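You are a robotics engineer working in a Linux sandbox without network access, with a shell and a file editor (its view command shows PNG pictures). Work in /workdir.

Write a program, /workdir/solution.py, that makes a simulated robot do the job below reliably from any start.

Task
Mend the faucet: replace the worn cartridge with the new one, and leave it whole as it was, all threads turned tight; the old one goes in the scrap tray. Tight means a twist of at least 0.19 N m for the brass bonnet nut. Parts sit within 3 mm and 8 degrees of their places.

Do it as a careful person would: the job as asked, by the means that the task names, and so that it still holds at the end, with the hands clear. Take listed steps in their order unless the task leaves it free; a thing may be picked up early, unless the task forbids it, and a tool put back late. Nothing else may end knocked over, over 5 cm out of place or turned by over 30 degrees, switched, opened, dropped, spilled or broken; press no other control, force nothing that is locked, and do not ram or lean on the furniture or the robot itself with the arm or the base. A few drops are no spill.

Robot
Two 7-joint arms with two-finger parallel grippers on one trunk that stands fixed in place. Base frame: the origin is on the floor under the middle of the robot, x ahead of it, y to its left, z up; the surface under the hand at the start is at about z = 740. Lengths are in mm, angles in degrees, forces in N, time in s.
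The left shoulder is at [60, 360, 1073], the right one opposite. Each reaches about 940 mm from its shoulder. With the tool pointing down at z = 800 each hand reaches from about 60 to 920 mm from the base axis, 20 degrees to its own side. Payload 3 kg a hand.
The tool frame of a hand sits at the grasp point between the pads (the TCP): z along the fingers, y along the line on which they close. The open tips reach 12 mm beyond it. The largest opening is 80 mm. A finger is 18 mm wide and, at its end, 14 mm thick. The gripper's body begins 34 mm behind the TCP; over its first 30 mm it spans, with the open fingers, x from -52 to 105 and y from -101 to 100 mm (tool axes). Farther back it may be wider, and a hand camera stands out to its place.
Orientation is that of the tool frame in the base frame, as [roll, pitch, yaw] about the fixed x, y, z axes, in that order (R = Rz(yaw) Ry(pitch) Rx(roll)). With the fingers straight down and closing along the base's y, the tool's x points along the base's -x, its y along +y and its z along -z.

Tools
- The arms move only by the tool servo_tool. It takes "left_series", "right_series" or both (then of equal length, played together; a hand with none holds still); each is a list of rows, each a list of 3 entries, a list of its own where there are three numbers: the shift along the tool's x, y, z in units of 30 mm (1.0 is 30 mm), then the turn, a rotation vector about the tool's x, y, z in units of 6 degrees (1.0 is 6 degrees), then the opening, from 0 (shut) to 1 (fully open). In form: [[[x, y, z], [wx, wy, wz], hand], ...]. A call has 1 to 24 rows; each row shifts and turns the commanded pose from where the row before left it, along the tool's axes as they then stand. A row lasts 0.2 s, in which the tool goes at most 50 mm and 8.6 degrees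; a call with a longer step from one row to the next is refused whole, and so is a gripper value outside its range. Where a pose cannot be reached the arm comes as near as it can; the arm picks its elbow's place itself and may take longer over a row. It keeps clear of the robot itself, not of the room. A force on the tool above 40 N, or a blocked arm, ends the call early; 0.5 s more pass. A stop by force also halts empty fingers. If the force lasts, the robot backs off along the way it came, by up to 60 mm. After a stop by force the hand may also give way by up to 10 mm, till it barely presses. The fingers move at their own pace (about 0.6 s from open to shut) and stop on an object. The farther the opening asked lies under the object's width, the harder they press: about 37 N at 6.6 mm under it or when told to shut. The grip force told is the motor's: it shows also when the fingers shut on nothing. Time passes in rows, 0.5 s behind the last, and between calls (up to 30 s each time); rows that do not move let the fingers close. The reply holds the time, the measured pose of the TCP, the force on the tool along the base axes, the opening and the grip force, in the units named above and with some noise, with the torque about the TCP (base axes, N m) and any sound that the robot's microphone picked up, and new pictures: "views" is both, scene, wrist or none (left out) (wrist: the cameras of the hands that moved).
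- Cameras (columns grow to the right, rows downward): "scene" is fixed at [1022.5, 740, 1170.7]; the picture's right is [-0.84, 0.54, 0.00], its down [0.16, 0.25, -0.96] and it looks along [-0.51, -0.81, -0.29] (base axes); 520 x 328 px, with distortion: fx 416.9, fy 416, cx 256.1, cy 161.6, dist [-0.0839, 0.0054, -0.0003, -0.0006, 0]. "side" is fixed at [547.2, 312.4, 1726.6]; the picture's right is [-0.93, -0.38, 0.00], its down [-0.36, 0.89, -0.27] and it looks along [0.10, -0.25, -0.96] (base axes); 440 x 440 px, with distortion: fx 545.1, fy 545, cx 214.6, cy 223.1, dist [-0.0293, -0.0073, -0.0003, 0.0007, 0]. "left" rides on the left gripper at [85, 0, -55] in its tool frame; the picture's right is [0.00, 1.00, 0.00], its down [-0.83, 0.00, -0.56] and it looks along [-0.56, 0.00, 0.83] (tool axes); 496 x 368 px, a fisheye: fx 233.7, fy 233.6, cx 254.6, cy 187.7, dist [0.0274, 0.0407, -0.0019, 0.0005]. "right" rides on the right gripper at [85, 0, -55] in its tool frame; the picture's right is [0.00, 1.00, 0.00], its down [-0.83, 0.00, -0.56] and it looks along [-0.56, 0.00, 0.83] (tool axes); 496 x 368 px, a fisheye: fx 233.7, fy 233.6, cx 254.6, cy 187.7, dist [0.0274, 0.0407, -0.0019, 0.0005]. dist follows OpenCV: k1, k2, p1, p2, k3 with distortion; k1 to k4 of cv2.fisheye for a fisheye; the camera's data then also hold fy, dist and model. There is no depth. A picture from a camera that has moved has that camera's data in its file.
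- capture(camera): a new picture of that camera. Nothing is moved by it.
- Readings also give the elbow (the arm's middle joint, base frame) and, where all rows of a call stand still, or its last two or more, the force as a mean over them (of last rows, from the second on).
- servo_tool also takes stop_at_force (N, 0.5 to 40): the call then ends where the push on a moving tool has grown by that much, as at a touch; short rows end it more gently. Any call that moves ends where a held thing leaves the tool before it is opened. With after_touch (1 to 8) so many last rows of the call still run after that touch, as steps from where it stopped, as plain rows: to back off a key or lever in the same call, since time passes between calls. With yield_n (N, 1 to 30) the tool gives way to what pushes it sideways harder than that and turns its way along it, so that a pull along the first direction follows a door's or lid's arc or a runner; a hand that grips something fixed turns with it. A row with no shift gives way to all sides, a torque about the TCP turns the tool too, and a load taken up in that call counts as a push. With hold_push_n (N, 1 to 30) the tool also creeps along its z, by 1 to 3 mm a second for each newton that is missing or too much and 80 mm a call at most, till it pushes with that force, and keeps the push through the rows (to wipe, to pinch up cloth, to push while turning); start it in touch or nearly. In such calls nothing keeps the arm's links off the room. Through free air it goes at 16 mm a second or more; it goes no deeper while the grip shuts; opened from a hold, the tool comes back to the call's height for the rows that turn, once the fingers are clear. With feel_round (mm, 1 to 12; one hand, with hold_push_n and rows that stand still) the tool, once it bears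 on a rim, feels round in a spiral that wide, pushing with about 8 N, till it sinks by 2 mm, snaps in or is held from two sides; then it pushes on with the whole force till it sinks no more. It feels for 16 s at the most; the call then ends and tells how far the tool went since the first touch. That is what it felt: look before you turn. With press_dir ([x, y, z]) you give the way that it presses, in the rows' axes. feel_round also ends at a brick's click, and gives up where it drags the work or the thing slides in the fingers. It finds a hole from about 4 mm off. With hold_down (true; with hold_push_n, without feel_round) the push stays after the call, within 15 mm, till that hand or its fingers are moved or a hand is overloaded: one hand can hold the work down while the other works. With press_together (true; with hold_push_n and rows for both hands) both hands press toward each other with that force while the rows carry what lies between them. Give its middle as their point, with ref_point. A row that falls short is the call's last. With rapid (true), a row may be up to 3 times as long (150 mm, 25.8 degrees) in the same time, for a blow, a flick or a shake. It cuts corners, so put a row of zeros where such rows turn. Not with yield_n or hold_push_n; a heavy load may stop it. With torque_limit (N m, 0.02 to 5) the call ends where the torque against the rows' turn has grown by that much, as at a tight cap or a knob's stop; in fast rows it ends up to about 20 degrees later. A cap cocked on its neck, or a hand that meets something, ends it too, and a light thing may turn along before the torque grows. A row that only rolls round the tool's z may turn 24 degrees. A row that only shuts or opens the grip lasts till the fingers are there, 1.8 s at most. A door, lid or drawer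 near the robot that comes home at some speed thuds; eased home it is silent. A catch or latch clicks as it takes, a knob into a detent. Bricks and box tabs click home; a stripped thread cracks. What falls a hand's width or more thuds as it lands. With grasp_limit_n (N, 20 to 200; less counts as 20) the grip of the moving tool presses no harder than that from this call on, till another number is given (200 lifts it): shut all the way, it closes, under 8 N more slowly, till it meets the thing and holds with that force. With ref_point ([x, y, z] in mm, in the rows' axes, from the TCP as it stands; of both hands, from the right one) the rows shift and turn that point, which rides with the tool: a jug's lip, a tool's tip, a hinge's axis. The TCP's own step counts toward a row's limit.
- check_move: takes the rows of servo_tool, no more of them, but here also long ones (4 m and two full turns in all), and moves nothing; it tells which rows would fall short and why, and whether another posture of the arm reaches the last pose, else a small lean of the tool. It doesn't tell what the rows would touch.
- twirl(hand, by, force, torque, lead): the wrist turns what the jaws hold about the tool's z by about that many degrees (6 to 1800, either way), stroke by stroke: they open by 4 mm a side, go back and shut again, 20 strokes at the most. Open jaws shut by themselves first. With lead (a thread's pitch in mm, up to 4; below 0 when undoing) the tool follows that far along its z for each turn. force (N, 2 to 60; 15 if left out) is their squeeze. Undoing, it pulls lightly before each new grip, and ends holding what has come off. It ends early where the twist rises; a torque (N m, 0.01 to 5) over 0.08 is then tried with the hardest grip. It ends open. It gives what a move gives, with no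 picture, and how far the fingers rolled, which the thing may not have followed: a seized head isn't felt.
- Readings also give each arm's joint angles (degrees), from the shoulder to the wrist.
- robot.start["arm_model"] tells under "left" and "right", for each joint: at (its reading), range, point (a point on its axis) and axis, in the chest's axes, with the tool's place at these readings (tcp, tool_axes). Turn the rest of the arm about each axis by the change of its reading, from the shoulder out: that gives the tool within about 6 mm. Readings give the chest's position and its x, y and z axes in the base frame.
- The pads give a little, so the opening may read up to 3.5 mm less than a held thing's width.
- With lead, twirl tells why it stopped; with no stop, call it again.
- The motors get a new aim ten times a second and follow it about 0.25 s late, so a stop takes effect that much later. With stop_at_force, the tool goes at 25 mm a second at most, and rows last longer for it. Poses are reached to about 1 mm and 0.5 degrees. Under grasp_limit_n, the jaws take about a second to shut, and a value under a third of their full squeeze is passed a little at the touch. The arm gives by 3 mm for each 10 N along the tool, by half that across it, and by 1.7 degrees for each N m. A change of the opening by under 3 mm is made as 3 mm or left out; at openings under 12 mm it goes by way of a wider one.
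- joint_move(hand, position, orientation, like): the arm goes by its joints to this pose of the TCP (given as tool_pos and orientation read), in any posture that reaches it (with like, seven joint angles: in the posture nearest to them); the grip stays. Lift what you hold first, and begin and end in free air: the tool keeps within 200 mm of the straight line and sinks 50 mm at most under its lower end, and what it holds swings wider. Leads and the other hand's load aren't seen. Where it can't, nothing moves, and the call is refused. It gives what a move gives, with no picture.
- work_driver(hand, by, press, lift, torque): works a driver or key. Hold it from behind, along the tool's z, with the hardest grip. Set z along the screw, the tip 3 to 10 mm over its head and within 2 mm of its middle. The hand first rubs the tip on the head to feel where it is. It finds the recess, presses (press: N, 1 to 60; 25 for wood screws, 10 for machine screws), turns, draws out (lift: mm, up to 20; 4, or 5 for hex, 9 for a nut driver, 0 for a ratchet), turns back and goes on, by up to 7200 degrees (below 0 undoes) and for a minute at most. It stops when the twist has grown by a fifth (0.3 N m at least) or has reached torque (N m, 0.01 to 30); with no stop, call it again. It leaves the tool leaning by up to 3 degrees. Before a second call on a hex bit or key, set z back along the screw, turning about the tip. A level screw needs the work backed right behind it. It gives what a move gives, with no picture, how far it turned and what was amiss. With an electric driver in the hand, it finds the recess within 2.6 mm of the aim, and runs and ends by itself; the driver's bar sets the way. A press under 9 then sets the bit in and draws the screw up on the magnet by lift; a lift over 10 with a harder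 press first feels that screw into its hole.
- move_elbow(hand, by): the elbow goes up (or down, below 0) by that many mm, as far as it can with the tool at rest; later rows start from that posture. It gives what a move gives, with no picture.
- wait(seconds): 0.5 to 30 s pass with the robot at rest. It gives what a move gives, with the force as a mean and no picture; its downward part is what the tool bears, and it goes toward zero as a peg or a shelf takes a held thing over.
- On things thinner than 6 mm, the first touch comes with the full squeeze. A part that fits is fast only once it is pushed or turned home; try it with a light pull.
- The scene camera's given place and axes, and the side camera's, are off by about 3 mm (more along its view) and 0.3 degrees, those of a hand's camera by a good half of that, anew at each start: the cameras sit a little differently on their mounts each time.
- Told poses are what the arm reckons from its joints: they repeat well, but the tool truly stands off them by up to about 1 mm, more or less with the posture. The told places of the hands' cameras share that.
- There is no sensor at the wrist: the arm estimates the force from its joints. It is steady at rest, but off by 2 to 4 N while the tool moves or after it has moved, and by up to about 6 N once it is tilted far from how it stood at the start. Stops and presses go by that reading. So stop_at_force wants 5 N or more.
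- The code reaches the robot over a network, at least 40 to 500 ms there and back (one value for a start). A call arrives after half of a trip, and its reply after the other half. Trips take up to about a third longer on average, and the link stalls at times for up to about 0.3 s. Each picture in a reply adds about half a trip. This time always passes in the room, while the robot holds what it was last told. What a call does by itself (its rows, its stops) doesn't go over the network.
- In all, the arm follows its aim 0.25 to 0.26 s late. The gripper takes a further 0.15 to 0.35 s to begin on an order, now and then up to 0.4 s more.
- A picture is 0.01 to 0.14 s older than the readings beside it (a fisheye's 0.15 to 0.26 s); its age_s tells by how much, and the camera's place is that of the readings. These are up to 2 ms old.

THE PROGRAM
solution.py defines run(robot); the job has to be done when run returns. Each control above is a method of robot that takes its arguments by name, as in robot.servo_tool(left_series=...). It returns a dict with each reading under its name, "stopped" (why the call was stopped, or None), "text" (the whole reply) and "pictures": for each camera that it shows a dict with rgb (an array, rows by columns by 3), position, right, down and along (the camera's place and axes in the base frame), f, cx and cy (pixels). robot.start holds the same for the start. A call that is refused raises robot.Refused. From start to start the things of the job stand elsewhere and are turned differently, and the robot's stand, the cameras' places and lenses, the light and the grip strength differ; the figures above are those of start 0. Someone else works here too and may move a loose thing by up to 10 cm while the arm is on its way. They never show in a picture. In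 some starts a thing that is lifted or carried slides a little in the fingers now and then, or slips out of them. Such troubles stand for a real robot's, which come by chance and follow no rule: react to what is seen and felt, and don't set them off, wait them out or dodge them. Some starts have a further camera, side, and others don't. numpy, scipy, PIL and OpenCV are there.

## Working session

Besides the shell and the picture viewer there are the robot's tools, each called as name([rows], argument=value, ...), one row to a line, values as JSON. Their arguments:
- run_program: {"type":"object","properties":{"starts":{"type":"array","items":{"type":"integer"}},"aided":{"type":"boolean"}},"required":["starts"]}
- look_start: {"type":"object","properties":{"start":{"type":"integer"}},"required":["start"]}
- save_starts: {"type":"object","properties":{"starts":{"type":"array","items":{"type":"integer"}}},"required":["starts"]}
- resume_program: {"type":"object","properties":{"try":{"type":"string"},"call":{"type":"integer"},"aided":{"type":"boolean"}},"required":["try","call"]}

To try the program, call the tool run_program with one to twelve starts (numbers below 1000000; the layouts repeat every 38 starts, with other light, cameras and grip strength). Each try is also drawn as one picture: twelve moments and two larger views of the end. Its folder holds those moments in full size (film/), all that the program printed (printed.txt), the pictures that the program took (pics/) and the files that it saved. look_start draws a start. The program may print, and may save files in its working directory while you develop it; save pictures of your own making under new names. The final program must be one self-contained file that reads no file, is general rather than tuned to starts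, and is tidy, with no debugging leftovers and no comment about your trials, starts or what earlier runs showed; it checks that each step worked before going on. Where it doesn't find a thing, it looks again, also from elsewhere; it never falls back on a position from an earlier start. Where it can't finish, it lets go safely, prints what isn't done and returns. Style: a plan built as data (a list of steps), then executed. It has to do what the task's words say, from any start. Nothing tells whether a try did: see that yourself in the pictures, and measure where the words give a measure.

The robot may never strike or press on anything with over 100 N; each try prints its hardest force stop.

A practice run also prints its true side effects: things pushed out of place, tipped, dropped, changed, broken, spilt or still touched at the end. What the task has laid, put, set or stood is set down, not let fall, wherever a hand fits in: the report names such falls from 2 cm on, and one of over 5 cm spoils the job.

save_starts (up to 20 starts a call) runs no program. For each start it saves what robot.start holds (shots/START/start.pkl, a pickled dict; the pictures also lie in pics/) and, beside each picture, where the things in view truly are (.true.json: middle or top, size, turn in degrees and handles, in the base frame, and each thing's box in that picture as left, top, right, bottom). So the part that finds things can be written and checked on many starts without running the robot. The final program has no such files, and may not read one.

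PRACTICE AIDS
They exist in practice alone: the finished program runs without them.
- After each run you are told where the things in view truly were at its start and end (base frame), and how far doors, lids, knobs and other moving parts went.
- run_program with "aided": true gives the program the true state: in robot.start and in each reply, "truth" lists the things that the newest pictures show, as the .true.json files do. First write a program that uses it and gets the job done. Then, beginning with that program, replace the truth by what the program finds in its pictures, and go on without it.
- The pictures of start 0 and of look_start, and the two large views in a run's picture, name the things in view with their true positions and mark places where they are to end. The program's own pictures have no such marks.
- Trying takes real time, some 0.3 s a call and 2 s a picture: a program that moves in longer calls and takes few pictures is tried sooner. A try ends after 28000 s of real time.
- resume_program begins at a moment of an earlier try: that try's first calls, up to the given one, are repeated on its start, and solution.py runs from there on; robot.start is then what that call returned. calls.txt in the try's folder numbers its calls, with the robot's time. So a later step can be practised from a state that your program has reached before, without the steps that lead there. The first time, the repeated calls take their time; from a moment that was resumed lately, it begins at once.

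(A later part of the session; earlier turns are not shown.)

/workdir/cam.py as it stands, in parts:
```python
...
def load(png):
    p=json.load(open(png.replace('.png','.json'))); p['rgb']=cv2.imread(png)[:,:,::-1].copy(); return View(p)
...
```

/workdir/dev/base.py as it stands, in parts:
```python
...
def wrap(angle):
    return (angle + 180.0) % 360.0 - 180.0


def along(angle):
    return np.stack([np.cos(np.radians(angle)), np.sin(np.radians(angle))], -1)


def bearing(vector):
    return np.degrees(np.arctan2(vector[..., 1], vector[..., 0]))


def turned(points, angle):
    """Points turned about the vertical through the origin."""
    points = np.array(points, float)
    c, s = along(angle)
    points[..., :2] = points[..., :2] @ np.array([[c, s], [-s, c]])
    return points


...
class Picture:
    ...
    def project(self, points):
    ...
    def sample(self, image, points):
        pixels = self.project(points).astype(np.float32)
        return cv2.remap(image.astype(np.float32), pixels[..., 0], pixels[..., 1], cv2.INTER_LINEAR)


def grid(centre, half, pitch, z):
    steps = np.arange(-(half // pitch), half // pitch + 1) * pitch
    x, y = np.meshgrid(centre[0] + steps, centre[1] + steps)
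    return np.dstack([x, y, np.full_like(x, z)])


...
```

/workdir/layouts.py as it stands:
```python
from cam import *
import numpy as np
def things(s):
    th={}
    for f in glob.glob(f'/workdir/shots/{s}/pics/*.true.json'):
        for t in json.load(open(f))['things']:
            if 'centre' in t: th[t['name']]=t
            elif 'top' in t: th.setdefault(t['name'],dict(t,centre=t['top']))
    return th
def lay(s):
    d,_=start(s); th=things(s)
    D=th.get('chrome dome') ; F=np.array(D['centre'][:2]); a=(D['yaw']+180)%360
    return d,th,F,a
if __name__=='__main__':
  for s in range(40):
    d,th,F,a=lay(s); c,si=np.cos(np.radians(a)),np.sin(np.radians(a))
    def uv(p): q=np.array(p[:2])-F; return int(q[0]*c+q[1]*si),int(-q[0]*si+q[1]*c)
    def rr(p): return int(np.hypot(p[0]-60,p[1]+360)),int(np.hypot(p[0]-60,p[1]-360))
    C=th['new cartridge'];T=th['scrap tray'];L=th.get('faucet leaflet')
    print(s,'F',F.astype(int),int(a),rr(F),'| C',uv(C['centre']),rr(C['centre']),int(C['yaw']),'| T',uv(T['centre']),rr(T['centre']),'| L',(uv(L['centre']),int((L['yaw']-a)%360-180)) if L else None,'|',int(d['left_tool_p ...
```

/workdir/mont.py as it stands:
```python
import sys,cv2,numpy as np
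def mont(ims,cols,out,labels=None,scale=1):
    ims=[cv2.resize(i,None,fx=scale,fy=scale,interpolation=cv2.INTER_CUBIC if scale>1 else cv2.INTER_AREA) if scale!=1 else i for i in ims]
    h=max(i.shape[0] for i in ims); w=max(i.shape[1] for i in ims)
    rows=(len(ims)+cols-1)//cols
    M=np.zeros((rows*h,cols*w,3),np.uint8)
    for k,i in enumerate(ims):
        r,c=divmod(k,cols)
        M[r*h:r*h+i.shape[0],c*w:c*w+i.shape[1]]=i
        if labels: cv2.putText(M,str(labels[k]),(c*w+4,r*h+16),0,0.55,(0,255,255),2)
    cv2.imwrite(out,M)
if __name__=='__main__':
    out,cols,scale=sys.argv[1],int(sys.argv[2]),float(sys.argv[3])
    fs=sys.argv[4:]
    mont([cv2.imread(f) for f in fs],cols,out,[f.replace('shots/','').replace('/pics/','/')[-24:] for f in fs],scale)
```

```bash
cd /workdir; ls runs/020_start1; cat > dev/data.py <<'E'
import pickle,glob,sys,numpy as np
sys.path.insert(0,'/workdir'); sys.path.insert(0,'/workdir/dev')
from layouts import things,lay
from mont import mont
np.set_printoptions(precision=2,suppress=True,linewidth=200)
def logs(*runs):
    out=[]
    for r in runs:
        for f in glob.glob(f'/workdir/runs/{r:03d}_start*/**/log.pkl',recursive=True):
            s=int(f.split('_start')[1].split('/')[0]); out.append((s,f))
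    for s,f in sorted(out): yield s,pickle.load(open(f,'rb'))
E
cat > t4.py <<'E'
from dev.data import *
ims=[];lab=[]
for s,log in logs(20):
    if s in (2,10,17,20):
        for i in (0,1,2,4,5): ims.append(log[i]['data']['rgb'][:,:,::-1]); lab.append(f'{s}/{i}')
    d=log[4]['data'];p,R=log[4]['tool']; print(s,R.T@(np.array(d['position'])-p),R.T@d['along'],d['f'],d['age_s'],d['position'],d['along'])
mont(ims,5,'view/a.png',lab,0.75)
E
python3 t4.py
```

```text
calls.txt
film
film.png
log.pkl
pics
printed.txt
solution.py
1 [ 84.86  -0.16 -55.  ] [-0.56  0.    0.83] 233.7 0.16 [ 807.8 -183.9  989.5] [-0.19  0.53 -0.83]
2 [ 85.18   0.4  -55.25] [-0.56 -0.    0.83] 233.7 0.182 [694.3 120.8 990.3] [-0.26 -0.5  -0.83]
7 [ 84.98   0.15 -54.85] [-0.56 -0.    0.83] 233.7 0.238 [ 463.9 -608.7  990.2] [ 0.2   0.52 -0.83]
10 [ 85.06   0.34 -54.95] [-0.56 -0.    0.83] 233.7 0.213 [706.6 -27.8 989.5] [-0.35 -0.45 -0.83]
11 [ 85.24   0.28 -55.1 ] [-0.56 -0.    0.83] 233.7 0.232 [ 541.3 -151.6  989.6] [-0.31  0.47 -0.83]
15 [ 84.86   0.37 -54.8 ] [-0.56 -0.    0.83] 233.7 0.168 [ 717.8 -211.8  989.6] [-0.19  0.53 -0.83]
17 [ 85.43   0.15 -54.6 ] [-0.56  0.    0.83] 233.7 0.165 [812.9 -83.9 989.7] [-0.25  0.5  -0.83]
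19 [ 85.58  -0.4  -55.1 ] [-0.56  0.    0.83] 233.7 0.228 [664.4  83.4 990.3] [-0.3  -0.48 -0.82]
20 [ 84.89  -0.18 -54.65] [-0.56  0.    0.83] 233.7 0.229 [ 808.5 -185.1  989.5] [-0.19  0.53 -0.83]
27 [ 84.88   0.32 -54.74] [-0.56 -0.    0.83] 233.7 0.222 [ 725.3 -136.7  989.4] [-0.25  0.51 -0.82]
28 [ 85.24  -0.48 -54.65] [-0.56 -0.    0.83] 233.7 0.234 [736.5  11.  989.8] [-0.31 -0.46 -0.83]
31 [ 84.7    0.51 -54.75] [-0.56 -0.    0.83] 233.7 0.249 [705.9 -27.6 990. ] [-0.35 -0.45 -0.83]
```

View /workdir/view/a.png

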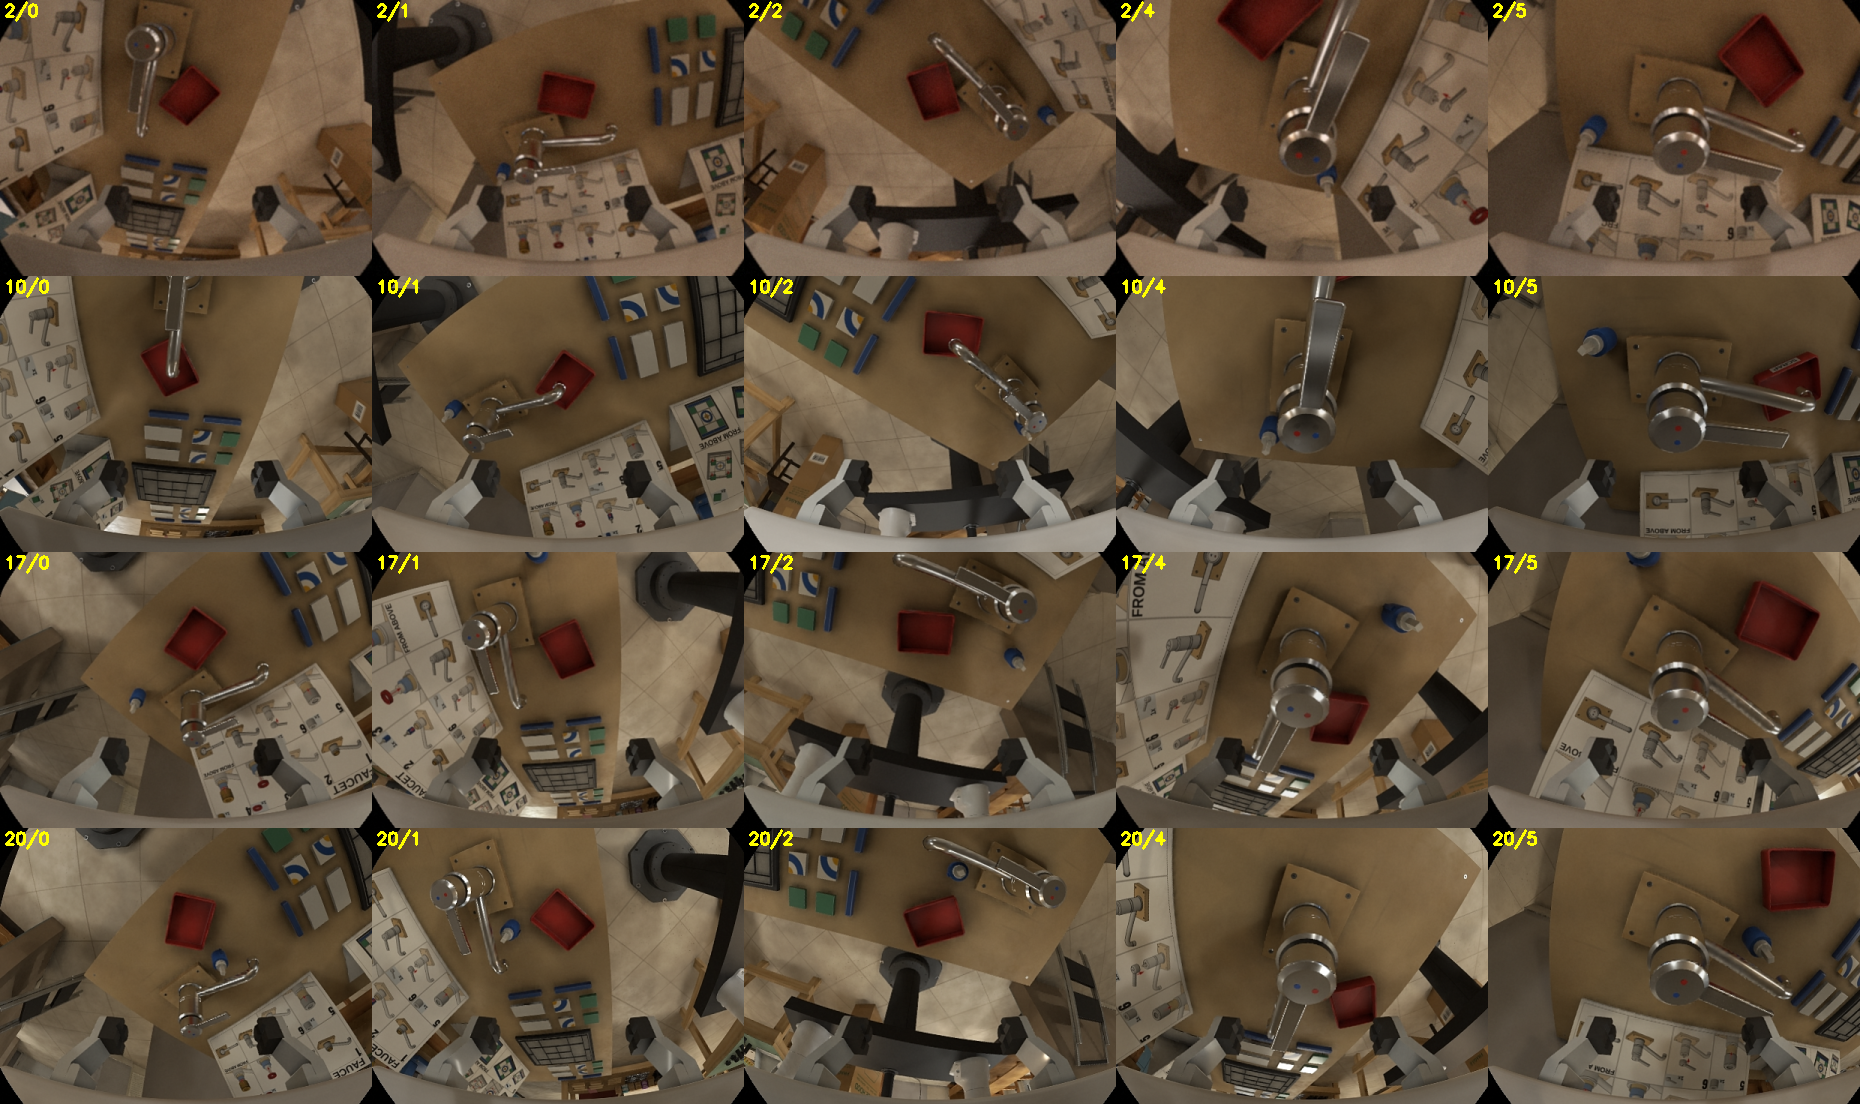

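```bash
cd /workdir; cat > t4.py <<'E'
from dev.data import *
from base import *
ims=[];lab=[]
for s,log in logs(20):
    d,th,F,a=lay(s)
    if s==1: print(repr(log[4]['data']['along']),list(log[4]['data']['along']),list(log[4]['data']['position']))
    for i in (3,4,5,6):
        p=Picture(log[i]['data'])
        row=[]
        for u,v in ((-58,-38),(-58,38),(58,38),(58,-38)):
            P=turned(grid((u,v),10,0.25,758),a)+[*F,0]; row.append(p.sample(p.rgb,P))
        P=turned(grid((0,0),20.25,0.25,891),a)+[*F,0]; cap=p.sample(p.rgb,P)[:162,:162]
        im=np.hstack([np.vstack([np.hstack(row[:2]),np.hstack(row[2:])]),cap]); ims.append(np.clip(im[:,:,::-1]*1.3,0,255).astype(np.uint8)); lab.append(f'{s}/{i}')
mont(ims[:40],5,'view/a.png',lab)
E
python3 t4.py
```

```text
array([-0.19,  0.53, -0.83]) [np.float64(-0.1857), np.float64(0.5297), np.float64(-0.8275)] [np.float64(807.8), np.float64(-183.9), np.float64(989.5)]
```

View /workdir/view/a.png

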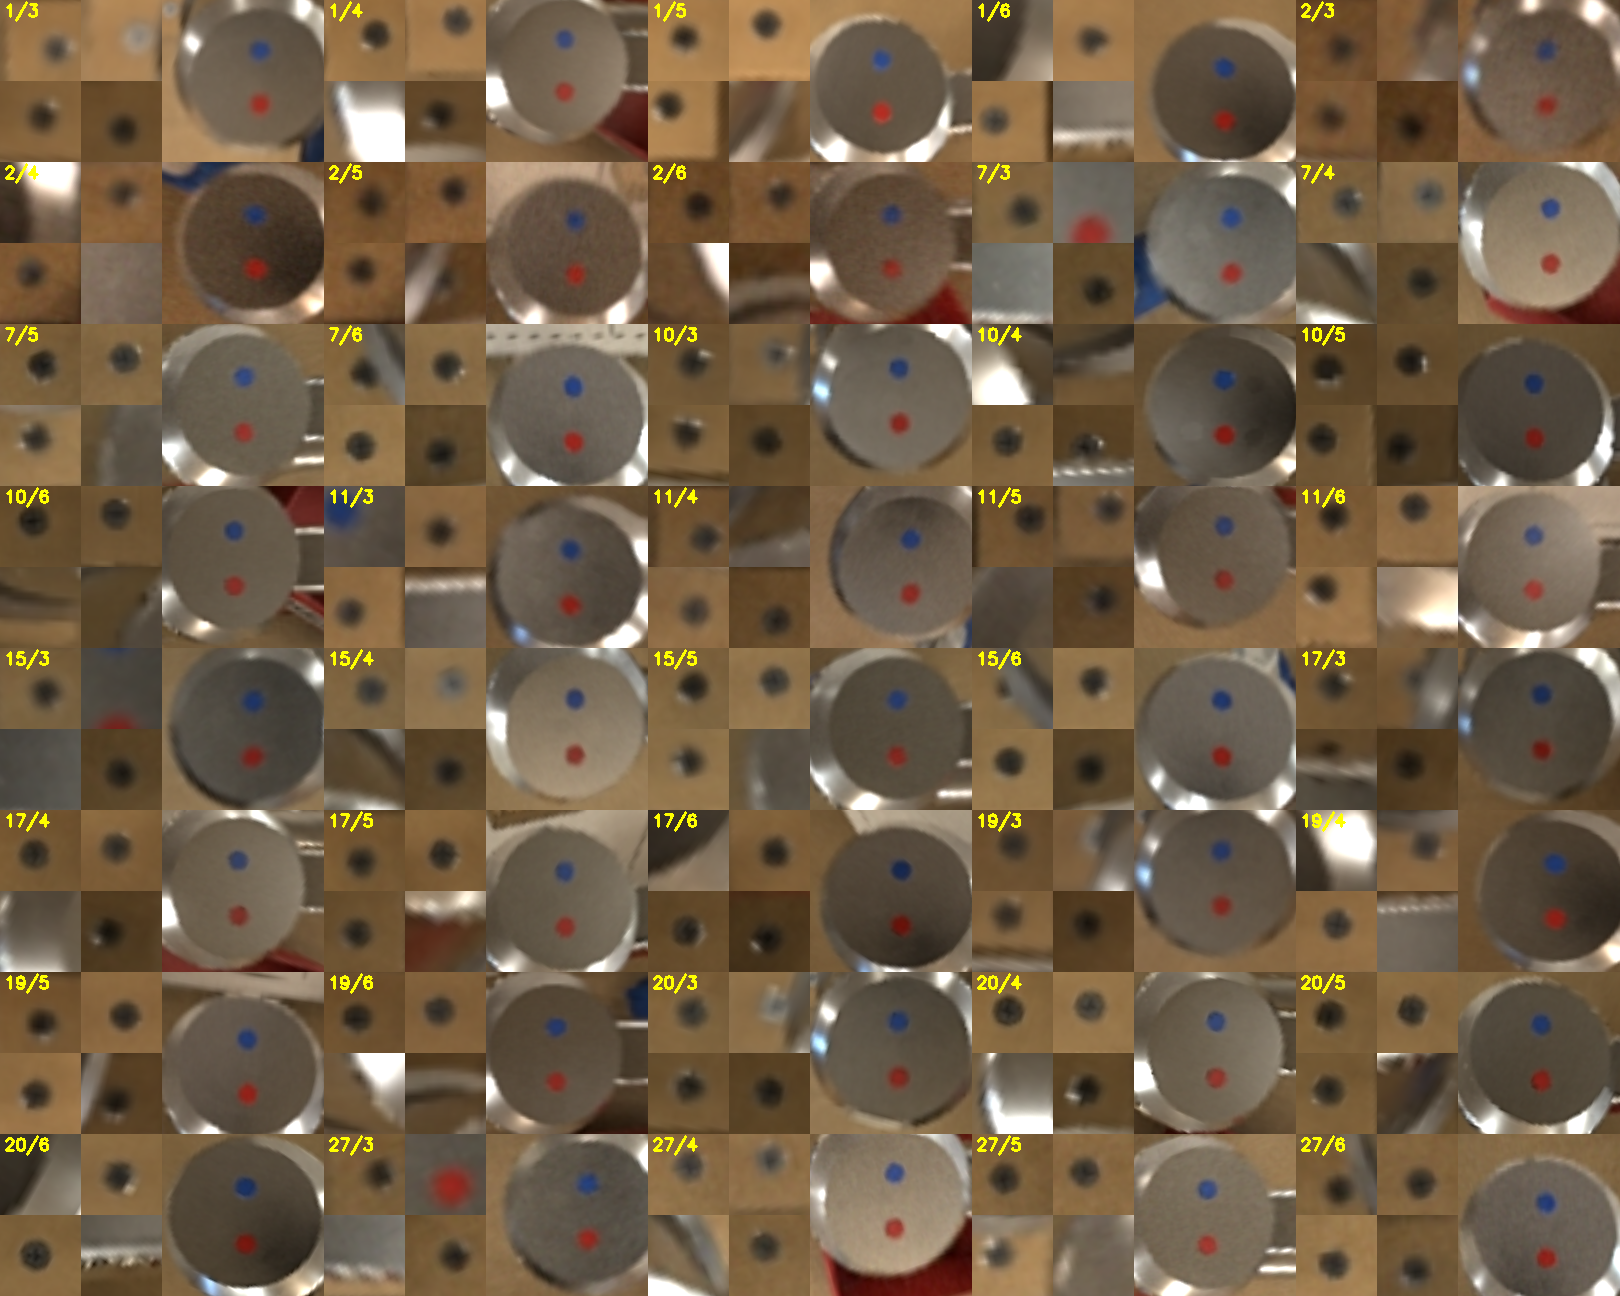

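```bash
cd /workdir; cat > t5.py <<'E'
from dev.data import *
from base import *
def contrast(image,inner,outer): return cv2.GaussianBlur(image,(0,0),inner)-cv2.GaussianBlur(image,(0,0),outer)
FE={'red':lambda p:p.tint[...,0],'blue':lambda p:-p.tint.sum(2),'screw':lambda p:-p.tint[...,1]}
def spot(p,kind,point,search,size):
    pitch=0.25; P=grid(point,search+3*size,pitch,point[2]); f=p.sample(FE[kind](p),P)
    r=contrast(f,size/4/pitch,size/2/pitch); m=int(3*size/pitch); r=r[m:-m,m:-m]; P=P[m:-m,m:-m]; f=f[m:-m,m:-m]
    w=np.maximum(r-0.8*r.max(),0); c=(P*w[...,None]).sum((0,1))/max(w.sum(),1e-9)
    return c,r.max()
def mount(p,x):
    place,axes=p.told; p.place=place+x[:3]@axes; p.axes=Rotation.from_rotvec(x[3:6],degrees=True).as_matrix()@axes
if __name__=='__main__':
  ALL=[]
  for s,log in logs(20):
    d,th,F,a=lay(s); obs=[]
    pts=[('red',(1,7,891),5),('blue',(1,-7,891),5)]+[('screw',(u,v,758),7) for u,v in ((-58,-38),(-58,38),(58,38),(58,-38))]
    for i in range(3,9):
        p=Picture(log[i]['data'])
        for k,(kind,q,size) in enumerate(pts):
            Q=turned(q,a)+[*F,0]; c,st=spot(p,kind,Q,5,size)
            ring=grid(c,7,1,c[2]); t=p.sample(p.tint[...,1],ring); border=np.r_[t[0],t[-1],t[:,0],t[:,-1]]
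            if st>(0.03 if kind=='screw' else 0.1) and (kind!='screw' or border.min()>0.27): obs.append((p,k,p.project(c),st))
    ALL.append((s,F,a,obs))
  def res1(x,g,F,a,obs):
    out=[]
    for p,k,uv,st in obs:
        mount(p,x); 
        q=[(x[9],x[10]+g[0],x[11]),(x[9],x[10]-g[0],x[11])][k] if k<2 else ((-1,-1,1,1)[k-2]*g[1],(-1,1,1,-1)[k-2]*g[2],g[3])
        out.append((p.project(turned(q,a+x[8])+[F[0]+x[6],F[1]+x[7],0])-uv)/0.25)
    return np.concatenate(out+[x[:3]/1.5,x[3:6]/0.17])
  g=np.array([7,58,38,758.]); X=[np.r_[np.zeros(9),1,0,891] for _ in ALL]
  from scipy.sparse import lil_matrix
  def res(z): return np.concatenate([res1(z[4+12*i:16+12*i],z[:4],*A[1:]) for i,A in enumerate(ALL)])
  n=[len(A[3])*2+6 for A in ALL]; S=lil_matrix((sum(n),4+12*len(ALL))); S[:,:4]=1; o=0
  for i,m in enumerate(n): S[o:o+m,4+12*i:16+12*i]=1; o+=m
  r=least_squares(res,np.r_[g,np.concatenate(X)],jac_sparsity=S,loss='soft_l1',x_scale='jac',max_nfev=40,tr_options=dict(atol=1e-10,btol=1e-10))
  print(r.x[:4]); o=0
  for i,A in enumerate(ALL):
    e=r.fun[o:o+n[i]-6].reshape(-1,2)*0.25; o+=n[i]; k=np.array([ob[1] for ob in A[3]])
    print(A[0],len(k),r.x[4+12*i:16+12*i],'dots',np.sqrt((e[k<2]**2).mean()).round(2),'screws',np.sqrt((e[k>=2]**2).mean()).round(2),np.abs(e).max().round(1), 'st',np.percentile([ob[3] for ob in A[3] if ob[1]<2],[0,50]),np.percentile([ob[3] for ob in A[3] if ob[1]>=2],[0,50]))
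E
time python3 t5.py
```

```text
[  6.99  56.9   37.01 756.78]
1 28 [  2.78   0.05  -4.11   0.11  -0.     0.03   0.38  -0.54  -0.15   1.78  -0.04 888.59] dots 0.18 screws 0.4 1.4 st [0.28 0.37] [0.06 0.08]
2 26 [ -0.55  -0.05  -2.39  -0.09  -0.11  -0.09   0.73  -0.38  -0.46   1.58   0.29 889.17] dots 0.21 screws 0.58 1.2 st [0.26 0.38] [0.04 0.07]
7 28 [  1.2    0.43   1.26  -0.03   0.03   0.05   0.79   0.48  -0.15   1.54  -0.12 889.21] dots 0.2 screws 0.33 1.1 st [0.29 0.37] [0.07 0.09]
10 27 [  1.18   1.03   0.3    0.    -0.04  -0.01  -0.01  -1.91  -0.57   1.43   0.29 889.84] dots 0.24 screws 0.44 1.3 st [0.32 0.45] [0.06 0.09]
11 28 [  2.57  -0.44  -0.74  -0.01  -0.13  -0.05   0.17  -0.43   0.31   1.47  -0.02 888.6 ] dots 0.12 screws 0.39 1.2 st [0.26 0.36] [0.04 0.1 ]
15 27 [  0.13  -0.72   1.45  -0.03  -0.06  -0.04   0.43   0.13  -0.04   1.48  -0.02 889.3 ] dots 0.19 screws 0.28 1.0 st [0.26 0.37] [0.06 0.09]
17 29 [  0.31   0.83   1.18   0.02   0.15   0.2   -0.38  -1.1   -0.13   1.77  -0.19 889.61] dots 0.24 screws 0.45 1.1 st [0.27 0.35] [0.04 0.09]
19 26 [ -0.47   1.5    0.83   0.06   0.08   0.04  -0.53  -0.77  -0.22   1.72  -0.01 889.29] dots 0.24 screws 0.33 0.9 st [0.31 0.45] [0.06 0.08]
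20 29 [  0.17  -0.75   2.32   0.15  -0.1   -0.05   0.03  -0.92  -0.16   1.72  -0.25 889.67] dots 0.25 screws 0.28 1.0 st [0.3  0.42] [0.06 0.1 ]
27 26 [  0.56   0.65   3.2    0.27   0.03   0.04   0.27   0.38  -0.     1.26   0.03 888.12] dots 0.15 screws 0.24 0.5 st [0.29 0.38] [0.06 0.09]
28 26 [ -0.43   1.42   0.15   0.06  -0.03  -0.03  -0.13   0.67   0.1    1.55  -0.23 888.9 ] dots 0.15 screws 0.27 0.8 st [0.3  0.43] [0.07 0.1 ]
31 27 [  0.4   -0.57  -1.45   0.09  -0.05  -0.03  -0.88  -1.6   -0.13   1.87  -0.15 888.95] dots 0.2 screws 0.42 1.1 st [0.32 0.47] [0.06 0.09]
real	0m5.499s
user	0m5.552s
sys	0m0.108s
```

```bash
cd /workdir; cat > t6.py <<'E'
from dev.data import *
from base import *
import time
def contrast(image,inner,outer): return cv2.GaussianBlur(image,(0,0),inner)-cv2.GaussianBlur(image,(0,0),outer)
def shifted(image,offset):
    return cv2.warpAffine(image,np.float32([[1,0,-offset[0]],[0,1,-offset[1]]]),image.shape[::-1])
def find_cap(pictures,centre,half,z):
    pitch=1.5; P=grid(centre,half,pitch,z); maps=[]
    for p in pictures:
        t=p.sample(p.tint,P)
        red=contrast(t[...,0],2.2/pitch,4.5/pitch); blue=contrast(-t.sum(2),2.2/pitch,4.5/pitch)
        plain=np.abs(t-(0.1,0.12)).max(2)<0.17
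        k=cv2.circle(np.zeros((23,23),np.float32),(11,11),9,1,3); k/=k.sum()
        grey=np.clip(cv2.filter2D(plain.astype(np.float32),-1,k)*2.5-1.25,0,1)
        maps.append((cv2.dilate(red,np.ones((3,3))),cv2.dilate(blue,np.ones((3,3))),grey))
    best=np.full(P.shape[:2],-1.0); yaw=np.zeros(P.shape[:2])
    for a in range(0,360,15):
        d=7/pitch*along(a+90)
        sc=sum(cv2.dilate(np.clip(np.minimum(shifted(r,d),shifted(b,-d)),0,0.08)*g,np.ones((3,3))) for r,b,g in maps)
        sc=cv2.GaussianBlur(sc,(0,0),1)
        yaw[sc>best]=a; best=np.maximum(best,sc)
    return P,best,yaw
for s,log in logs(20):
    d,th,F,a=lay(s); t=time.time()
    for pics in ([Picture(l['data']) for l in log[:3]],[Picture(l['data']) for l in log[:3]]+[Picture(d['pictures'][c]) for c in ('left','right')]):
        P,best,yaw=find_cap(pics,th['scrap tray']['centre'],350,889)
        near=np.linalg.norm(P[...,:2]-F,axis=2)<15; i=np.where(near,best,0).argmax()
        print(s,(P.reshape(-1,3)[i,:2]-F).round(0),wrap(yaw.ravel()[i]-a),best[near].max().round(3),best[~near].max().round(3),end=' | ')
    print(round(time.time()-t,1))
E
python3 t6.py
```

```text
1 [-1.  4.] 0.0 0.237 0.173 | 1 [-1.  3.] 15.0 0.3 0.216 | 0.5
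2 [-2.  6.] 0.0 0.101 0.091 | 2 [-2.  4.] 0.0 0.201 0.164 | 0.5
7 [1. 2.] 0.0 0.24 0.217 | 7 [1. 0.] 0.0 0.345 0.287 | 0.5
10 [-0.  1.] 0.0 0.16 0.097 | 10 [-0. -2.] 0.0 0.315 0.172 | 0.5
11 [ 3. -0.] 0.0 0.234 0.126 | 11 [ 3. -0.] 0.0 0.328 0.189 | 0.5
15 [2. 3.] 0.0 0.176 0.146 | 15 [2. 3.] 0.0 0.245 0.202 | 0.5
17 [-0.  0.] 0.0 0.24 0.172 | 17 [-0.  0.] 0.0 0.295 0.226 | 0.5
19 [2. 4.] 0.0 0.203 0.141 | 19 [1. 2.] -15.0 0.336 0.219 | 0.5
20 [ 0. -1.] 0.0 0.24 0.14 | 20 [-1. -1.] 0.0 0.395 0.264 | 0.5
27 [2. 1.] 0.0 0.24 0.169 | 27 [0. 1.] 0.0 0.338 0.226 | 0.5
28 [-5. 12.] 165.0 0.15 0.139 | 28 [1. 0.] 0.0 0.226 0.161 | 0.5
31 [2. 2.] 0.0 0.16 0.1 | 31 [0. 0.] 15.0 0.28 0.11 | 0.5
```

```bash
cd /workdir; cat > t6.py <<'E'
from dev.data import *
from base import *
import time
def shifted(image,offset):
    return cv2.warpAffine(image,np.float32([[1,0,-offset[0]],[0,1,-offset[1]]]),image.shape[::-1])
def blobs(f,radius):
    r=int(round(radius)); ring=cv2.circle(np.zeros((2*r+1,)*2,np.uint8),(r,r),r,1,1)
    f=cv2.GaussianBlur(f,(0,0),radius/5)
    return np.maximum(f-cv2.dilate(f,ring),0)
def find_cap(pictures,centre,half,z,screws=True):
    pitch=1.5; P=grid(centre,half,pitch,z); Q=grid(centre,half,pitch,757.); maps=[]; S=0
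    for p in pictures:
        t=p.sample(p.tint,P); k=np.ones((3,3))
        maps.append([cv2.dilate(blobs(f,6/pitch),k) for f in (t[...,0],-t.sum(2))])
        q=p.sample(p.tint,Q)[...,1]
        S=S+cv2.dilate(np.minimum(blobs(-q,7.5/pitch),0.08)*(cv2.blur(q,(15,15))>0.3),np.ones((5,5)))
    best=np.full(P.shape[:2],-1.0); yaw=np.zeros(P.shape[:2])
    for a in range(0,360,5):
        d=7/pitch*along(a+90)
        sc=sum(cv2.dilate(np.minimum(np.minimum(shifted(r,d),shifted(b,-d)),0.12),np.ones((3,3))) for r,b in maps)
        if screws: sc=sc*sum(np.sqrt(shifted(S,turned((u,v),a)/pitch)) for u in (-57,57) for v in (-37,37))
        sc=cv2.GaussianBlur(sc,(0,0),1)
        yaw[sc>best]=a; best=np.maximum(best,sc)
    return P,best,yaw
if __name__=='__main__':
  for s,log in logs(20):
    d,th,F,a=lay(s); t=time.time()
    A=[Picture(l['data']) for l in log[:3]]; B=[Picture(d['pictures'][c]) for c in ('left','right')]
    for pics,sc in ((A,0),(A,1),(A+B,1),(B,1)):
        P,best,yaw=find_cap(pics,th['scrap tray']['centre'],350,889,sc)
        near=np.linalg.norm(P[...,:2]-F,axis=2)<15; i=np.where(near,best,0).argmax()
        print(s,(P.reshape(-1,3)[i,:2]-F).round(0),wrap(yaw.ravel()[i]-a),best[near].max().round(3),best[~near].max().round(3),end=' | ')
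    print(round(time.time()-t,1))
E
python3 t6.py
```

```text
1 [-1.  3.] 0.0 0.332 0.095 | 1 [-1.  3.] 0.0 0.211 0.027 | 1 [-1.  3.] 0.0 0.28 0.033 | 1 [-1. -2.] 0.0 0.015 0.024 | 2.3
2 [2. 1.] 0.0 0.357 0.125 | 2 [0. 2.] 0.0 0.329 0.035 | 2 [0. 2.] 0.0 0.555 0.066 | 2 [0. 2.] 0.0 0.079 0.029 | 2.2
7 [1. 2.] -5.0 0.357 0.142 | 7 [1. 2.] 0.0 0.361 0.05 | 7 [1. 2.] 0.0 0.467 0.058 | 7 [2. 0.] 0.0 0.024 0.008 | 2.2
10 [-0.  1.] 0.0 0.236 0.048 | 10 [-0. -0.] 0.0 0.24 0.01 | 10 [-0. -0.] 0.0 0.538 0.04 | 10 [-2. -2.] 0.0 0.125 0.028 | 2.2
11 [ 3. -0.] 0.0 0.248 0.075 | 11 [ 3. -0.] 0.0 0.249 0.017 | 11 [ 3. -0.] 0.0 0.399 0.044 | 11 [4. 1.] 5.0 0.056 0.03 | 2.1
15 [1. 0.] 0.0 0.236 0.106 | 15 [1. 0.] 0.0 0.214 0.019 | 15 [1. 0.] 0.0 0.399 0.04 | 15 [1. 0.] 0.0 0.047 0.018 | 2.2
17 [-0.  0.] 0.0 0.355 0.166 | 17 [-2. -1.] 0.0 0.331 0.06 | 17 [-2. -1.] 0.0 0.363 0.069 | 17 [1. 0.] 5.0 0.005 0.008 | 2.3
19 [1. 1.] 0.0 0.233 0.069 | 19 [-0.  1.] 0.0 0.143 0.013 | 19 [-0.  1.] 0.0 0.484 0.025 | 19 [-2.  1.] 0.0 0.17 0.019 | 2.2
20 [ 0. -1.] 0.0 0.356 0.081 | 20 [ 0. -1.] 0.0 0.427 0.033 | 20 [ 0. -1.] 0.0 0.608 0.04 | 20 [-2. -2.] 0.0 0.032 0.007 | 2.2
27 [2. 1.] 0.0 0.349 0.095 | 27 [0. 1.] 0.0 0.332 0.022 | 27 [0. 1.] 0.0 0.515 0.055 | 27 [-2. -0.] 0.0 0.063 0.031 | 2.3
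28 [4. 2.] 0.0 0.124 0.114 | 28 [2. 2.] 0.0 0.084 0.022 | 28 [1. 2.] 0.0 0.207 0.022 | 28 [-2.  0.] 0.0 0.07 0.012 | 2.2
31 [2. 2.] 0.0 0.236 0.059 | 31 [0. 2.] 0.0 0.186 0.012 | 31 [0. 0.] 0.0 0.47 0.033 | 31 [-2. -2.] 0.0 0.137 0.022 | 2.3
```

```bash
cd /workdir; cat > t7.py <<'E'
from dev.data import *
from base import *
import time,itertools
def clear_view(p):
    rows,cols=np.indices(p.rgb.shape[:2]); x=(cols-p.centre[0])/p.focal[0]; y=(rows-p.centre[1])/p.focal[1]
    return (np.hypot(x,y)<1.15)&(y<0.52)&~((y>0.22)&(np.abs(x)>0.3)&(np.abs(x)<0.45+1.4*(y-0.1)))
def bench_map(pics,F):
    P=grid(F,450,3.,740.); votes=0;seen=0
    near=np.abs(np.linalg.norm(P[...,:2]-F,axis=2)-120)<40
    for p in pics:
        t=p.sample(p.tint,P); vis=p.sample(clear_view(p),P)>0.9
        tan=vis&near&(np.abs(t-(0.24,0.4)).max(2)<0.13)
        if tan.sum()<100: continue
        ref=np.median(t[tan],0)
        votes=votes+(vis&(np.abs(t[...,0]-ref[0])<0.08)&(np.abs(t[...,1]-ref[1]-0.01)<0.1)); seen=seen+vis
    return P,votes,seen
def rays(p,px):
    n=(px-p.centre)/p.focal; d=np.linalg.norm(n,axis=1)+1e-9
    t=np.linspace(0,1.5,300); k=p.dist; t=np.interp(d,t*np.polyval([k[3],k[2],k[1],k[0],1],t*t),t)
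    return np.c_[n*(np.sin(t)/d)[:,None],np.cos(t)]@p.axes
def cloud(pics):
    sift=cv2.SIFT_create(contrastThreshold=0.015); fe=[]
    for p in pics:
        k,d=sift.detectAndCompute(cv2.cvtColor(p.rgb,cv2.COLOR_RGB2GRAY),clear_view(p).astype(np.uint8)); fe.append((p.place,rays(p,np.array([q.pt for q in k])),d))
    out=[]
    for (o1,r1,d1),(o2,r2,d2) in itertools.combinations(fe,2):
        m=np.array([(a.queryIdx,a.trainIdx) for a,b in cv2.BFMatcher().knnMatch(d1,d2,2) if a.distance<0.8*b.distance]).reshape(-1,2).astype(int)
        a,b=r1[m[:,0]],r2[m[:,1]]; n=np.cross(a,b); n2=(n*n).sum(1)+1e-12
        s=(np.cross(o2-o1,b)*n).sum(1)/n2; t=(np.cross(o2-o1,a)*n).sum(1)/n2
        A,B=o1+a*s[:,None],o2+b*t[:,None]
        ok=(s>50)&(t>50)&(np.linalg.norm(A-B,axis=1)<3)&(n2>0.02)
        out.append((A+B)[ok]/2)
    return np.concatenate(out)
if __name__=='__main__':
  ims=[];lab=[]
  for s,log in logs(20):
    d,th,F,a=lay(s); t=time.time()
    pics=[Picture(l['data']) for l in log[:7]]
    P,v,n=bench_map(pics,F); fr=v/np.maximum(n,1)
    im=np.dstack([fr*255,fr*255,np.where(n>=2,fr*255,90)]).astype(np.uint8)
    C=cloud(pics); C=C[(C[:,2]>770)&(C[:,2]<1030)&(np.abs(C[:,:2]-F).max(1)<450)]
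    for c in C: cv2.circle(im,tuple(((c[:2]-P[0,0,:2])/3).astype(int)),1,(0,int(np.clip(255-(c[2]-770),0,255)),255),-1)
    D=C[np.linalg.norm(C[:,:2]-F,axis=1)>100]; rng=np.random.default_rng(0); T=D[rng.integers(len(D),size=(500,3))]
    N=np.cross(T[:,1]-T[:,0],T[:,2]-T[:,0]); N/=np.linalg.norm(N,axis=1)[:,None]+1e-9
    inl=np.abs(((D[None]-T[:,:1])*N[:,None]).sum(2))<4; inl[np.linalg.norm(N,axis=1)<0.5]=False; b=inl[inl.sum(1).argmax()]
    c=D[b].mean(0); nn=np.linalg.svd(D[b]-c)[2][2]; nn*=np.sign(nn[2])
    print(s,len(C),len(D),b.sum(),'tilt',np.degrees(np.arccos(nn[2])).round(1),'dir',wrap(bearing(nn)-a-90).round(1),'foot',((np.r_[F,740]-c)@nn/np.hypot(*nn[:2])).round(0),round(time.time()-t,1))
    ims.append(im[::-1]); lab.append(s)
  mont(ims,4,'view/a.png',lab,1.3)
E
python3 t7.py
```

```text
1 197 165 89 tilt 56.6 dir -14.1 foot 171.0 0.5
2 662 643 514 tilt 59.8 dir 1.2 foot 116.0 0.5
7 327 309 278 tilt 59.8 dir -0.2 foot 157.0 0.4
10 278 263 199 tilt 61.1 dir 6.2 foot 231.0 0.4
11 173 153 113 tilt 60.2 dir -1.3 foot 104.0 0.5
15 199 178 154 tilt 60.2 dir 2.4 foot 221.0 0.4
17 355 321 250 tilt 61.2 dir -1.1 foot 109.0 0.5
19 367 349 272 tilt 60.7 dir 6.2 foot 167.0 0.4
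20 121 105 46 tilt 60.9 dir 6.0 foot 218.0 0.4
27 283 258 194 tilt 58.5 dir 9.3 foot 214.0 0.5
28 189 177 129 tilt 59.4 dir -0.8 foot 229.0 0.4
31 281 270 219 tilt 61.0 dir 8.0 foot 171.0 0.4
```

View /workdir/view/a.png

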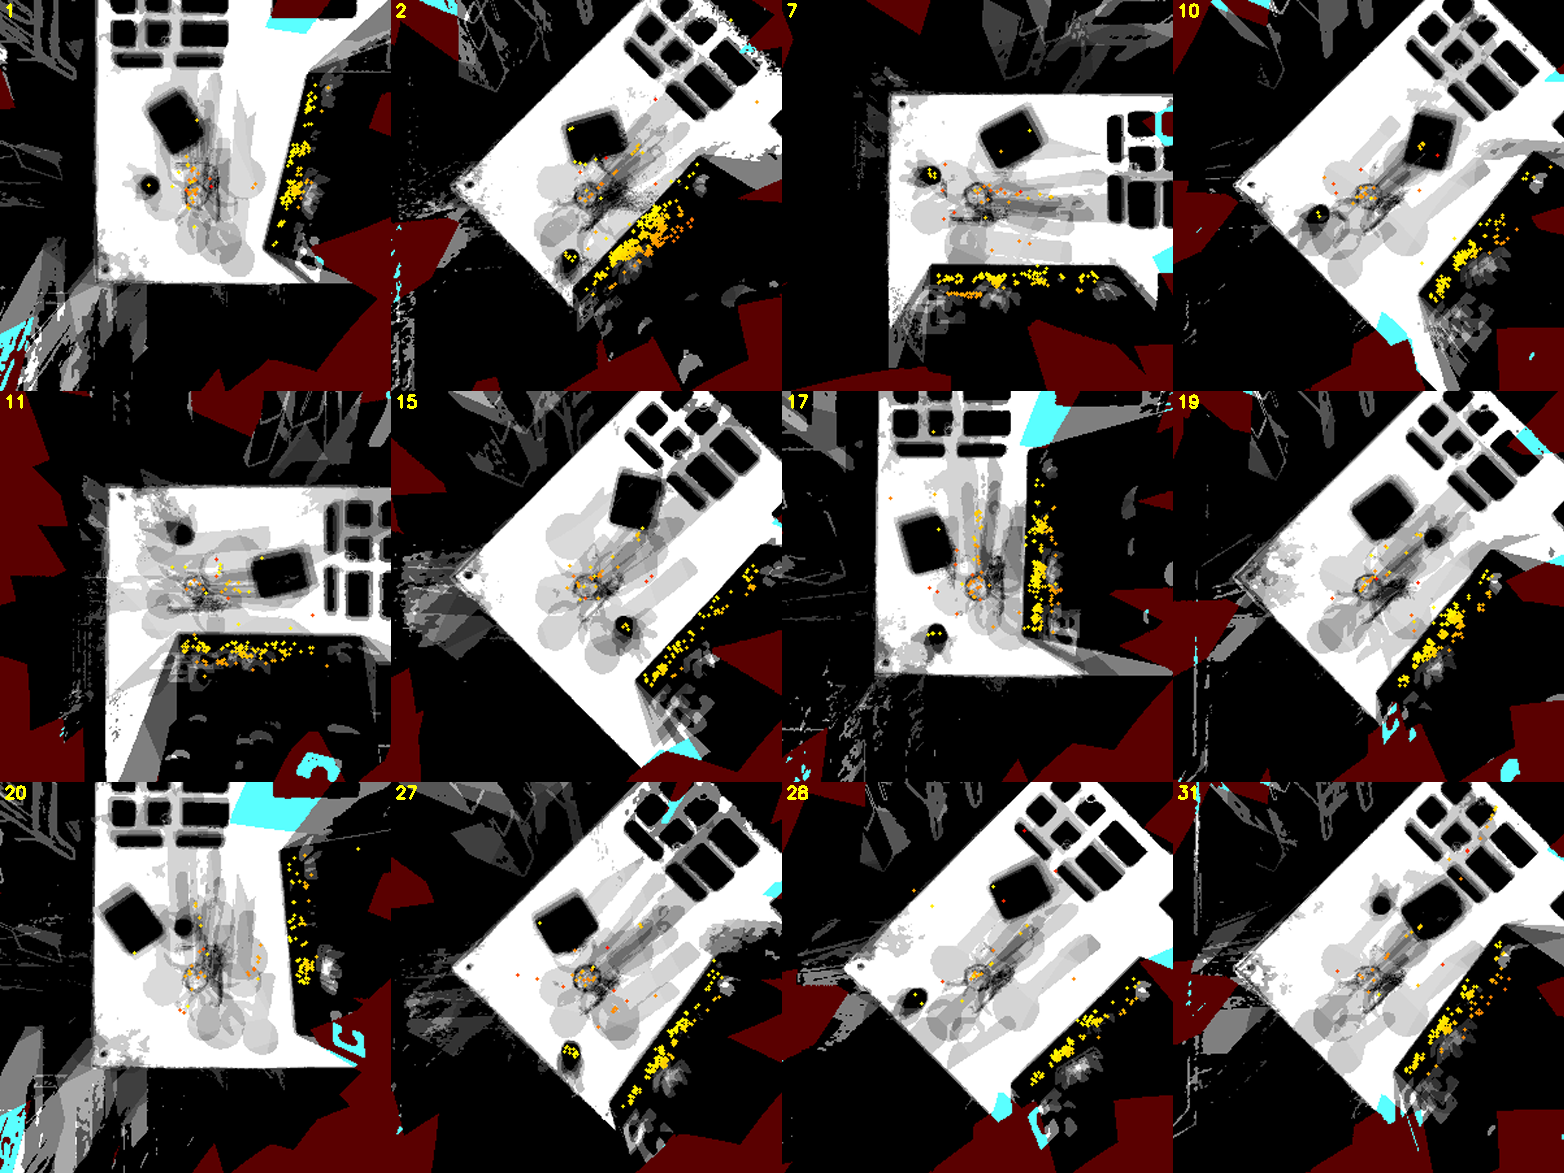

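```bash
cd /workdir; ls runs/017_start0/pics runs/016_start0/pics runs/019_start0/pics runs/018_start0/pics| grep right.png | tr '\n' ' '; cat > t8.py <<'E'
from dev.data import *
import cv2
def crop(f,cx,cy,w=75,z=3):
    im=cv2.imread(f); im=cv2.copyMakeBorder(im,w,w,w,w,0); return np.clip(cv2.resize(im[cy:cy+2*w,cx:cx+2*w],None,fx=z,fy=z,interpolation=cv2.INTER_CUBIC)*1.35,0,255).astype(np.uint8)
R='runs/015_start0/pics/%03d_right.png'
L=[(R%8,255,265),(R%27,255,265),(R%76,255,250),(R%95,255,260),(R%8,255,165),(R%27,255,160),(R%40,255,195),(R%89,255,200),(R%107,255,200),(R%113,255,220),(R%120,255,200),(R%125,255,200),(R%128,255,200),(R%130,255,220),(R%35,255,180),(R%84,255,170)]
mont([crop(*l) for l in L],4,'view/a.png',[l[0][-13:] for l in L])
E
python3 t8.py
```

```text
131_right.png 144_right.png 152_right.png 160_right.png 168_right.png 176_right.png 183_right.png 132_right.png 140_right.png 143_right.png 150_right.png 155_right.png 159_right.png 166_right.png 168_right.png 170_right.png 173_right.png 179_right.png 184_right.png 190_right.png 196_right.png 201_right.png 220_right.png 226_right.png 229_right.png 234_right.png 271_right.png 275_right.png 278_right.png 282_right.png 317_right.png 322_right.png 326_right.png 
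```

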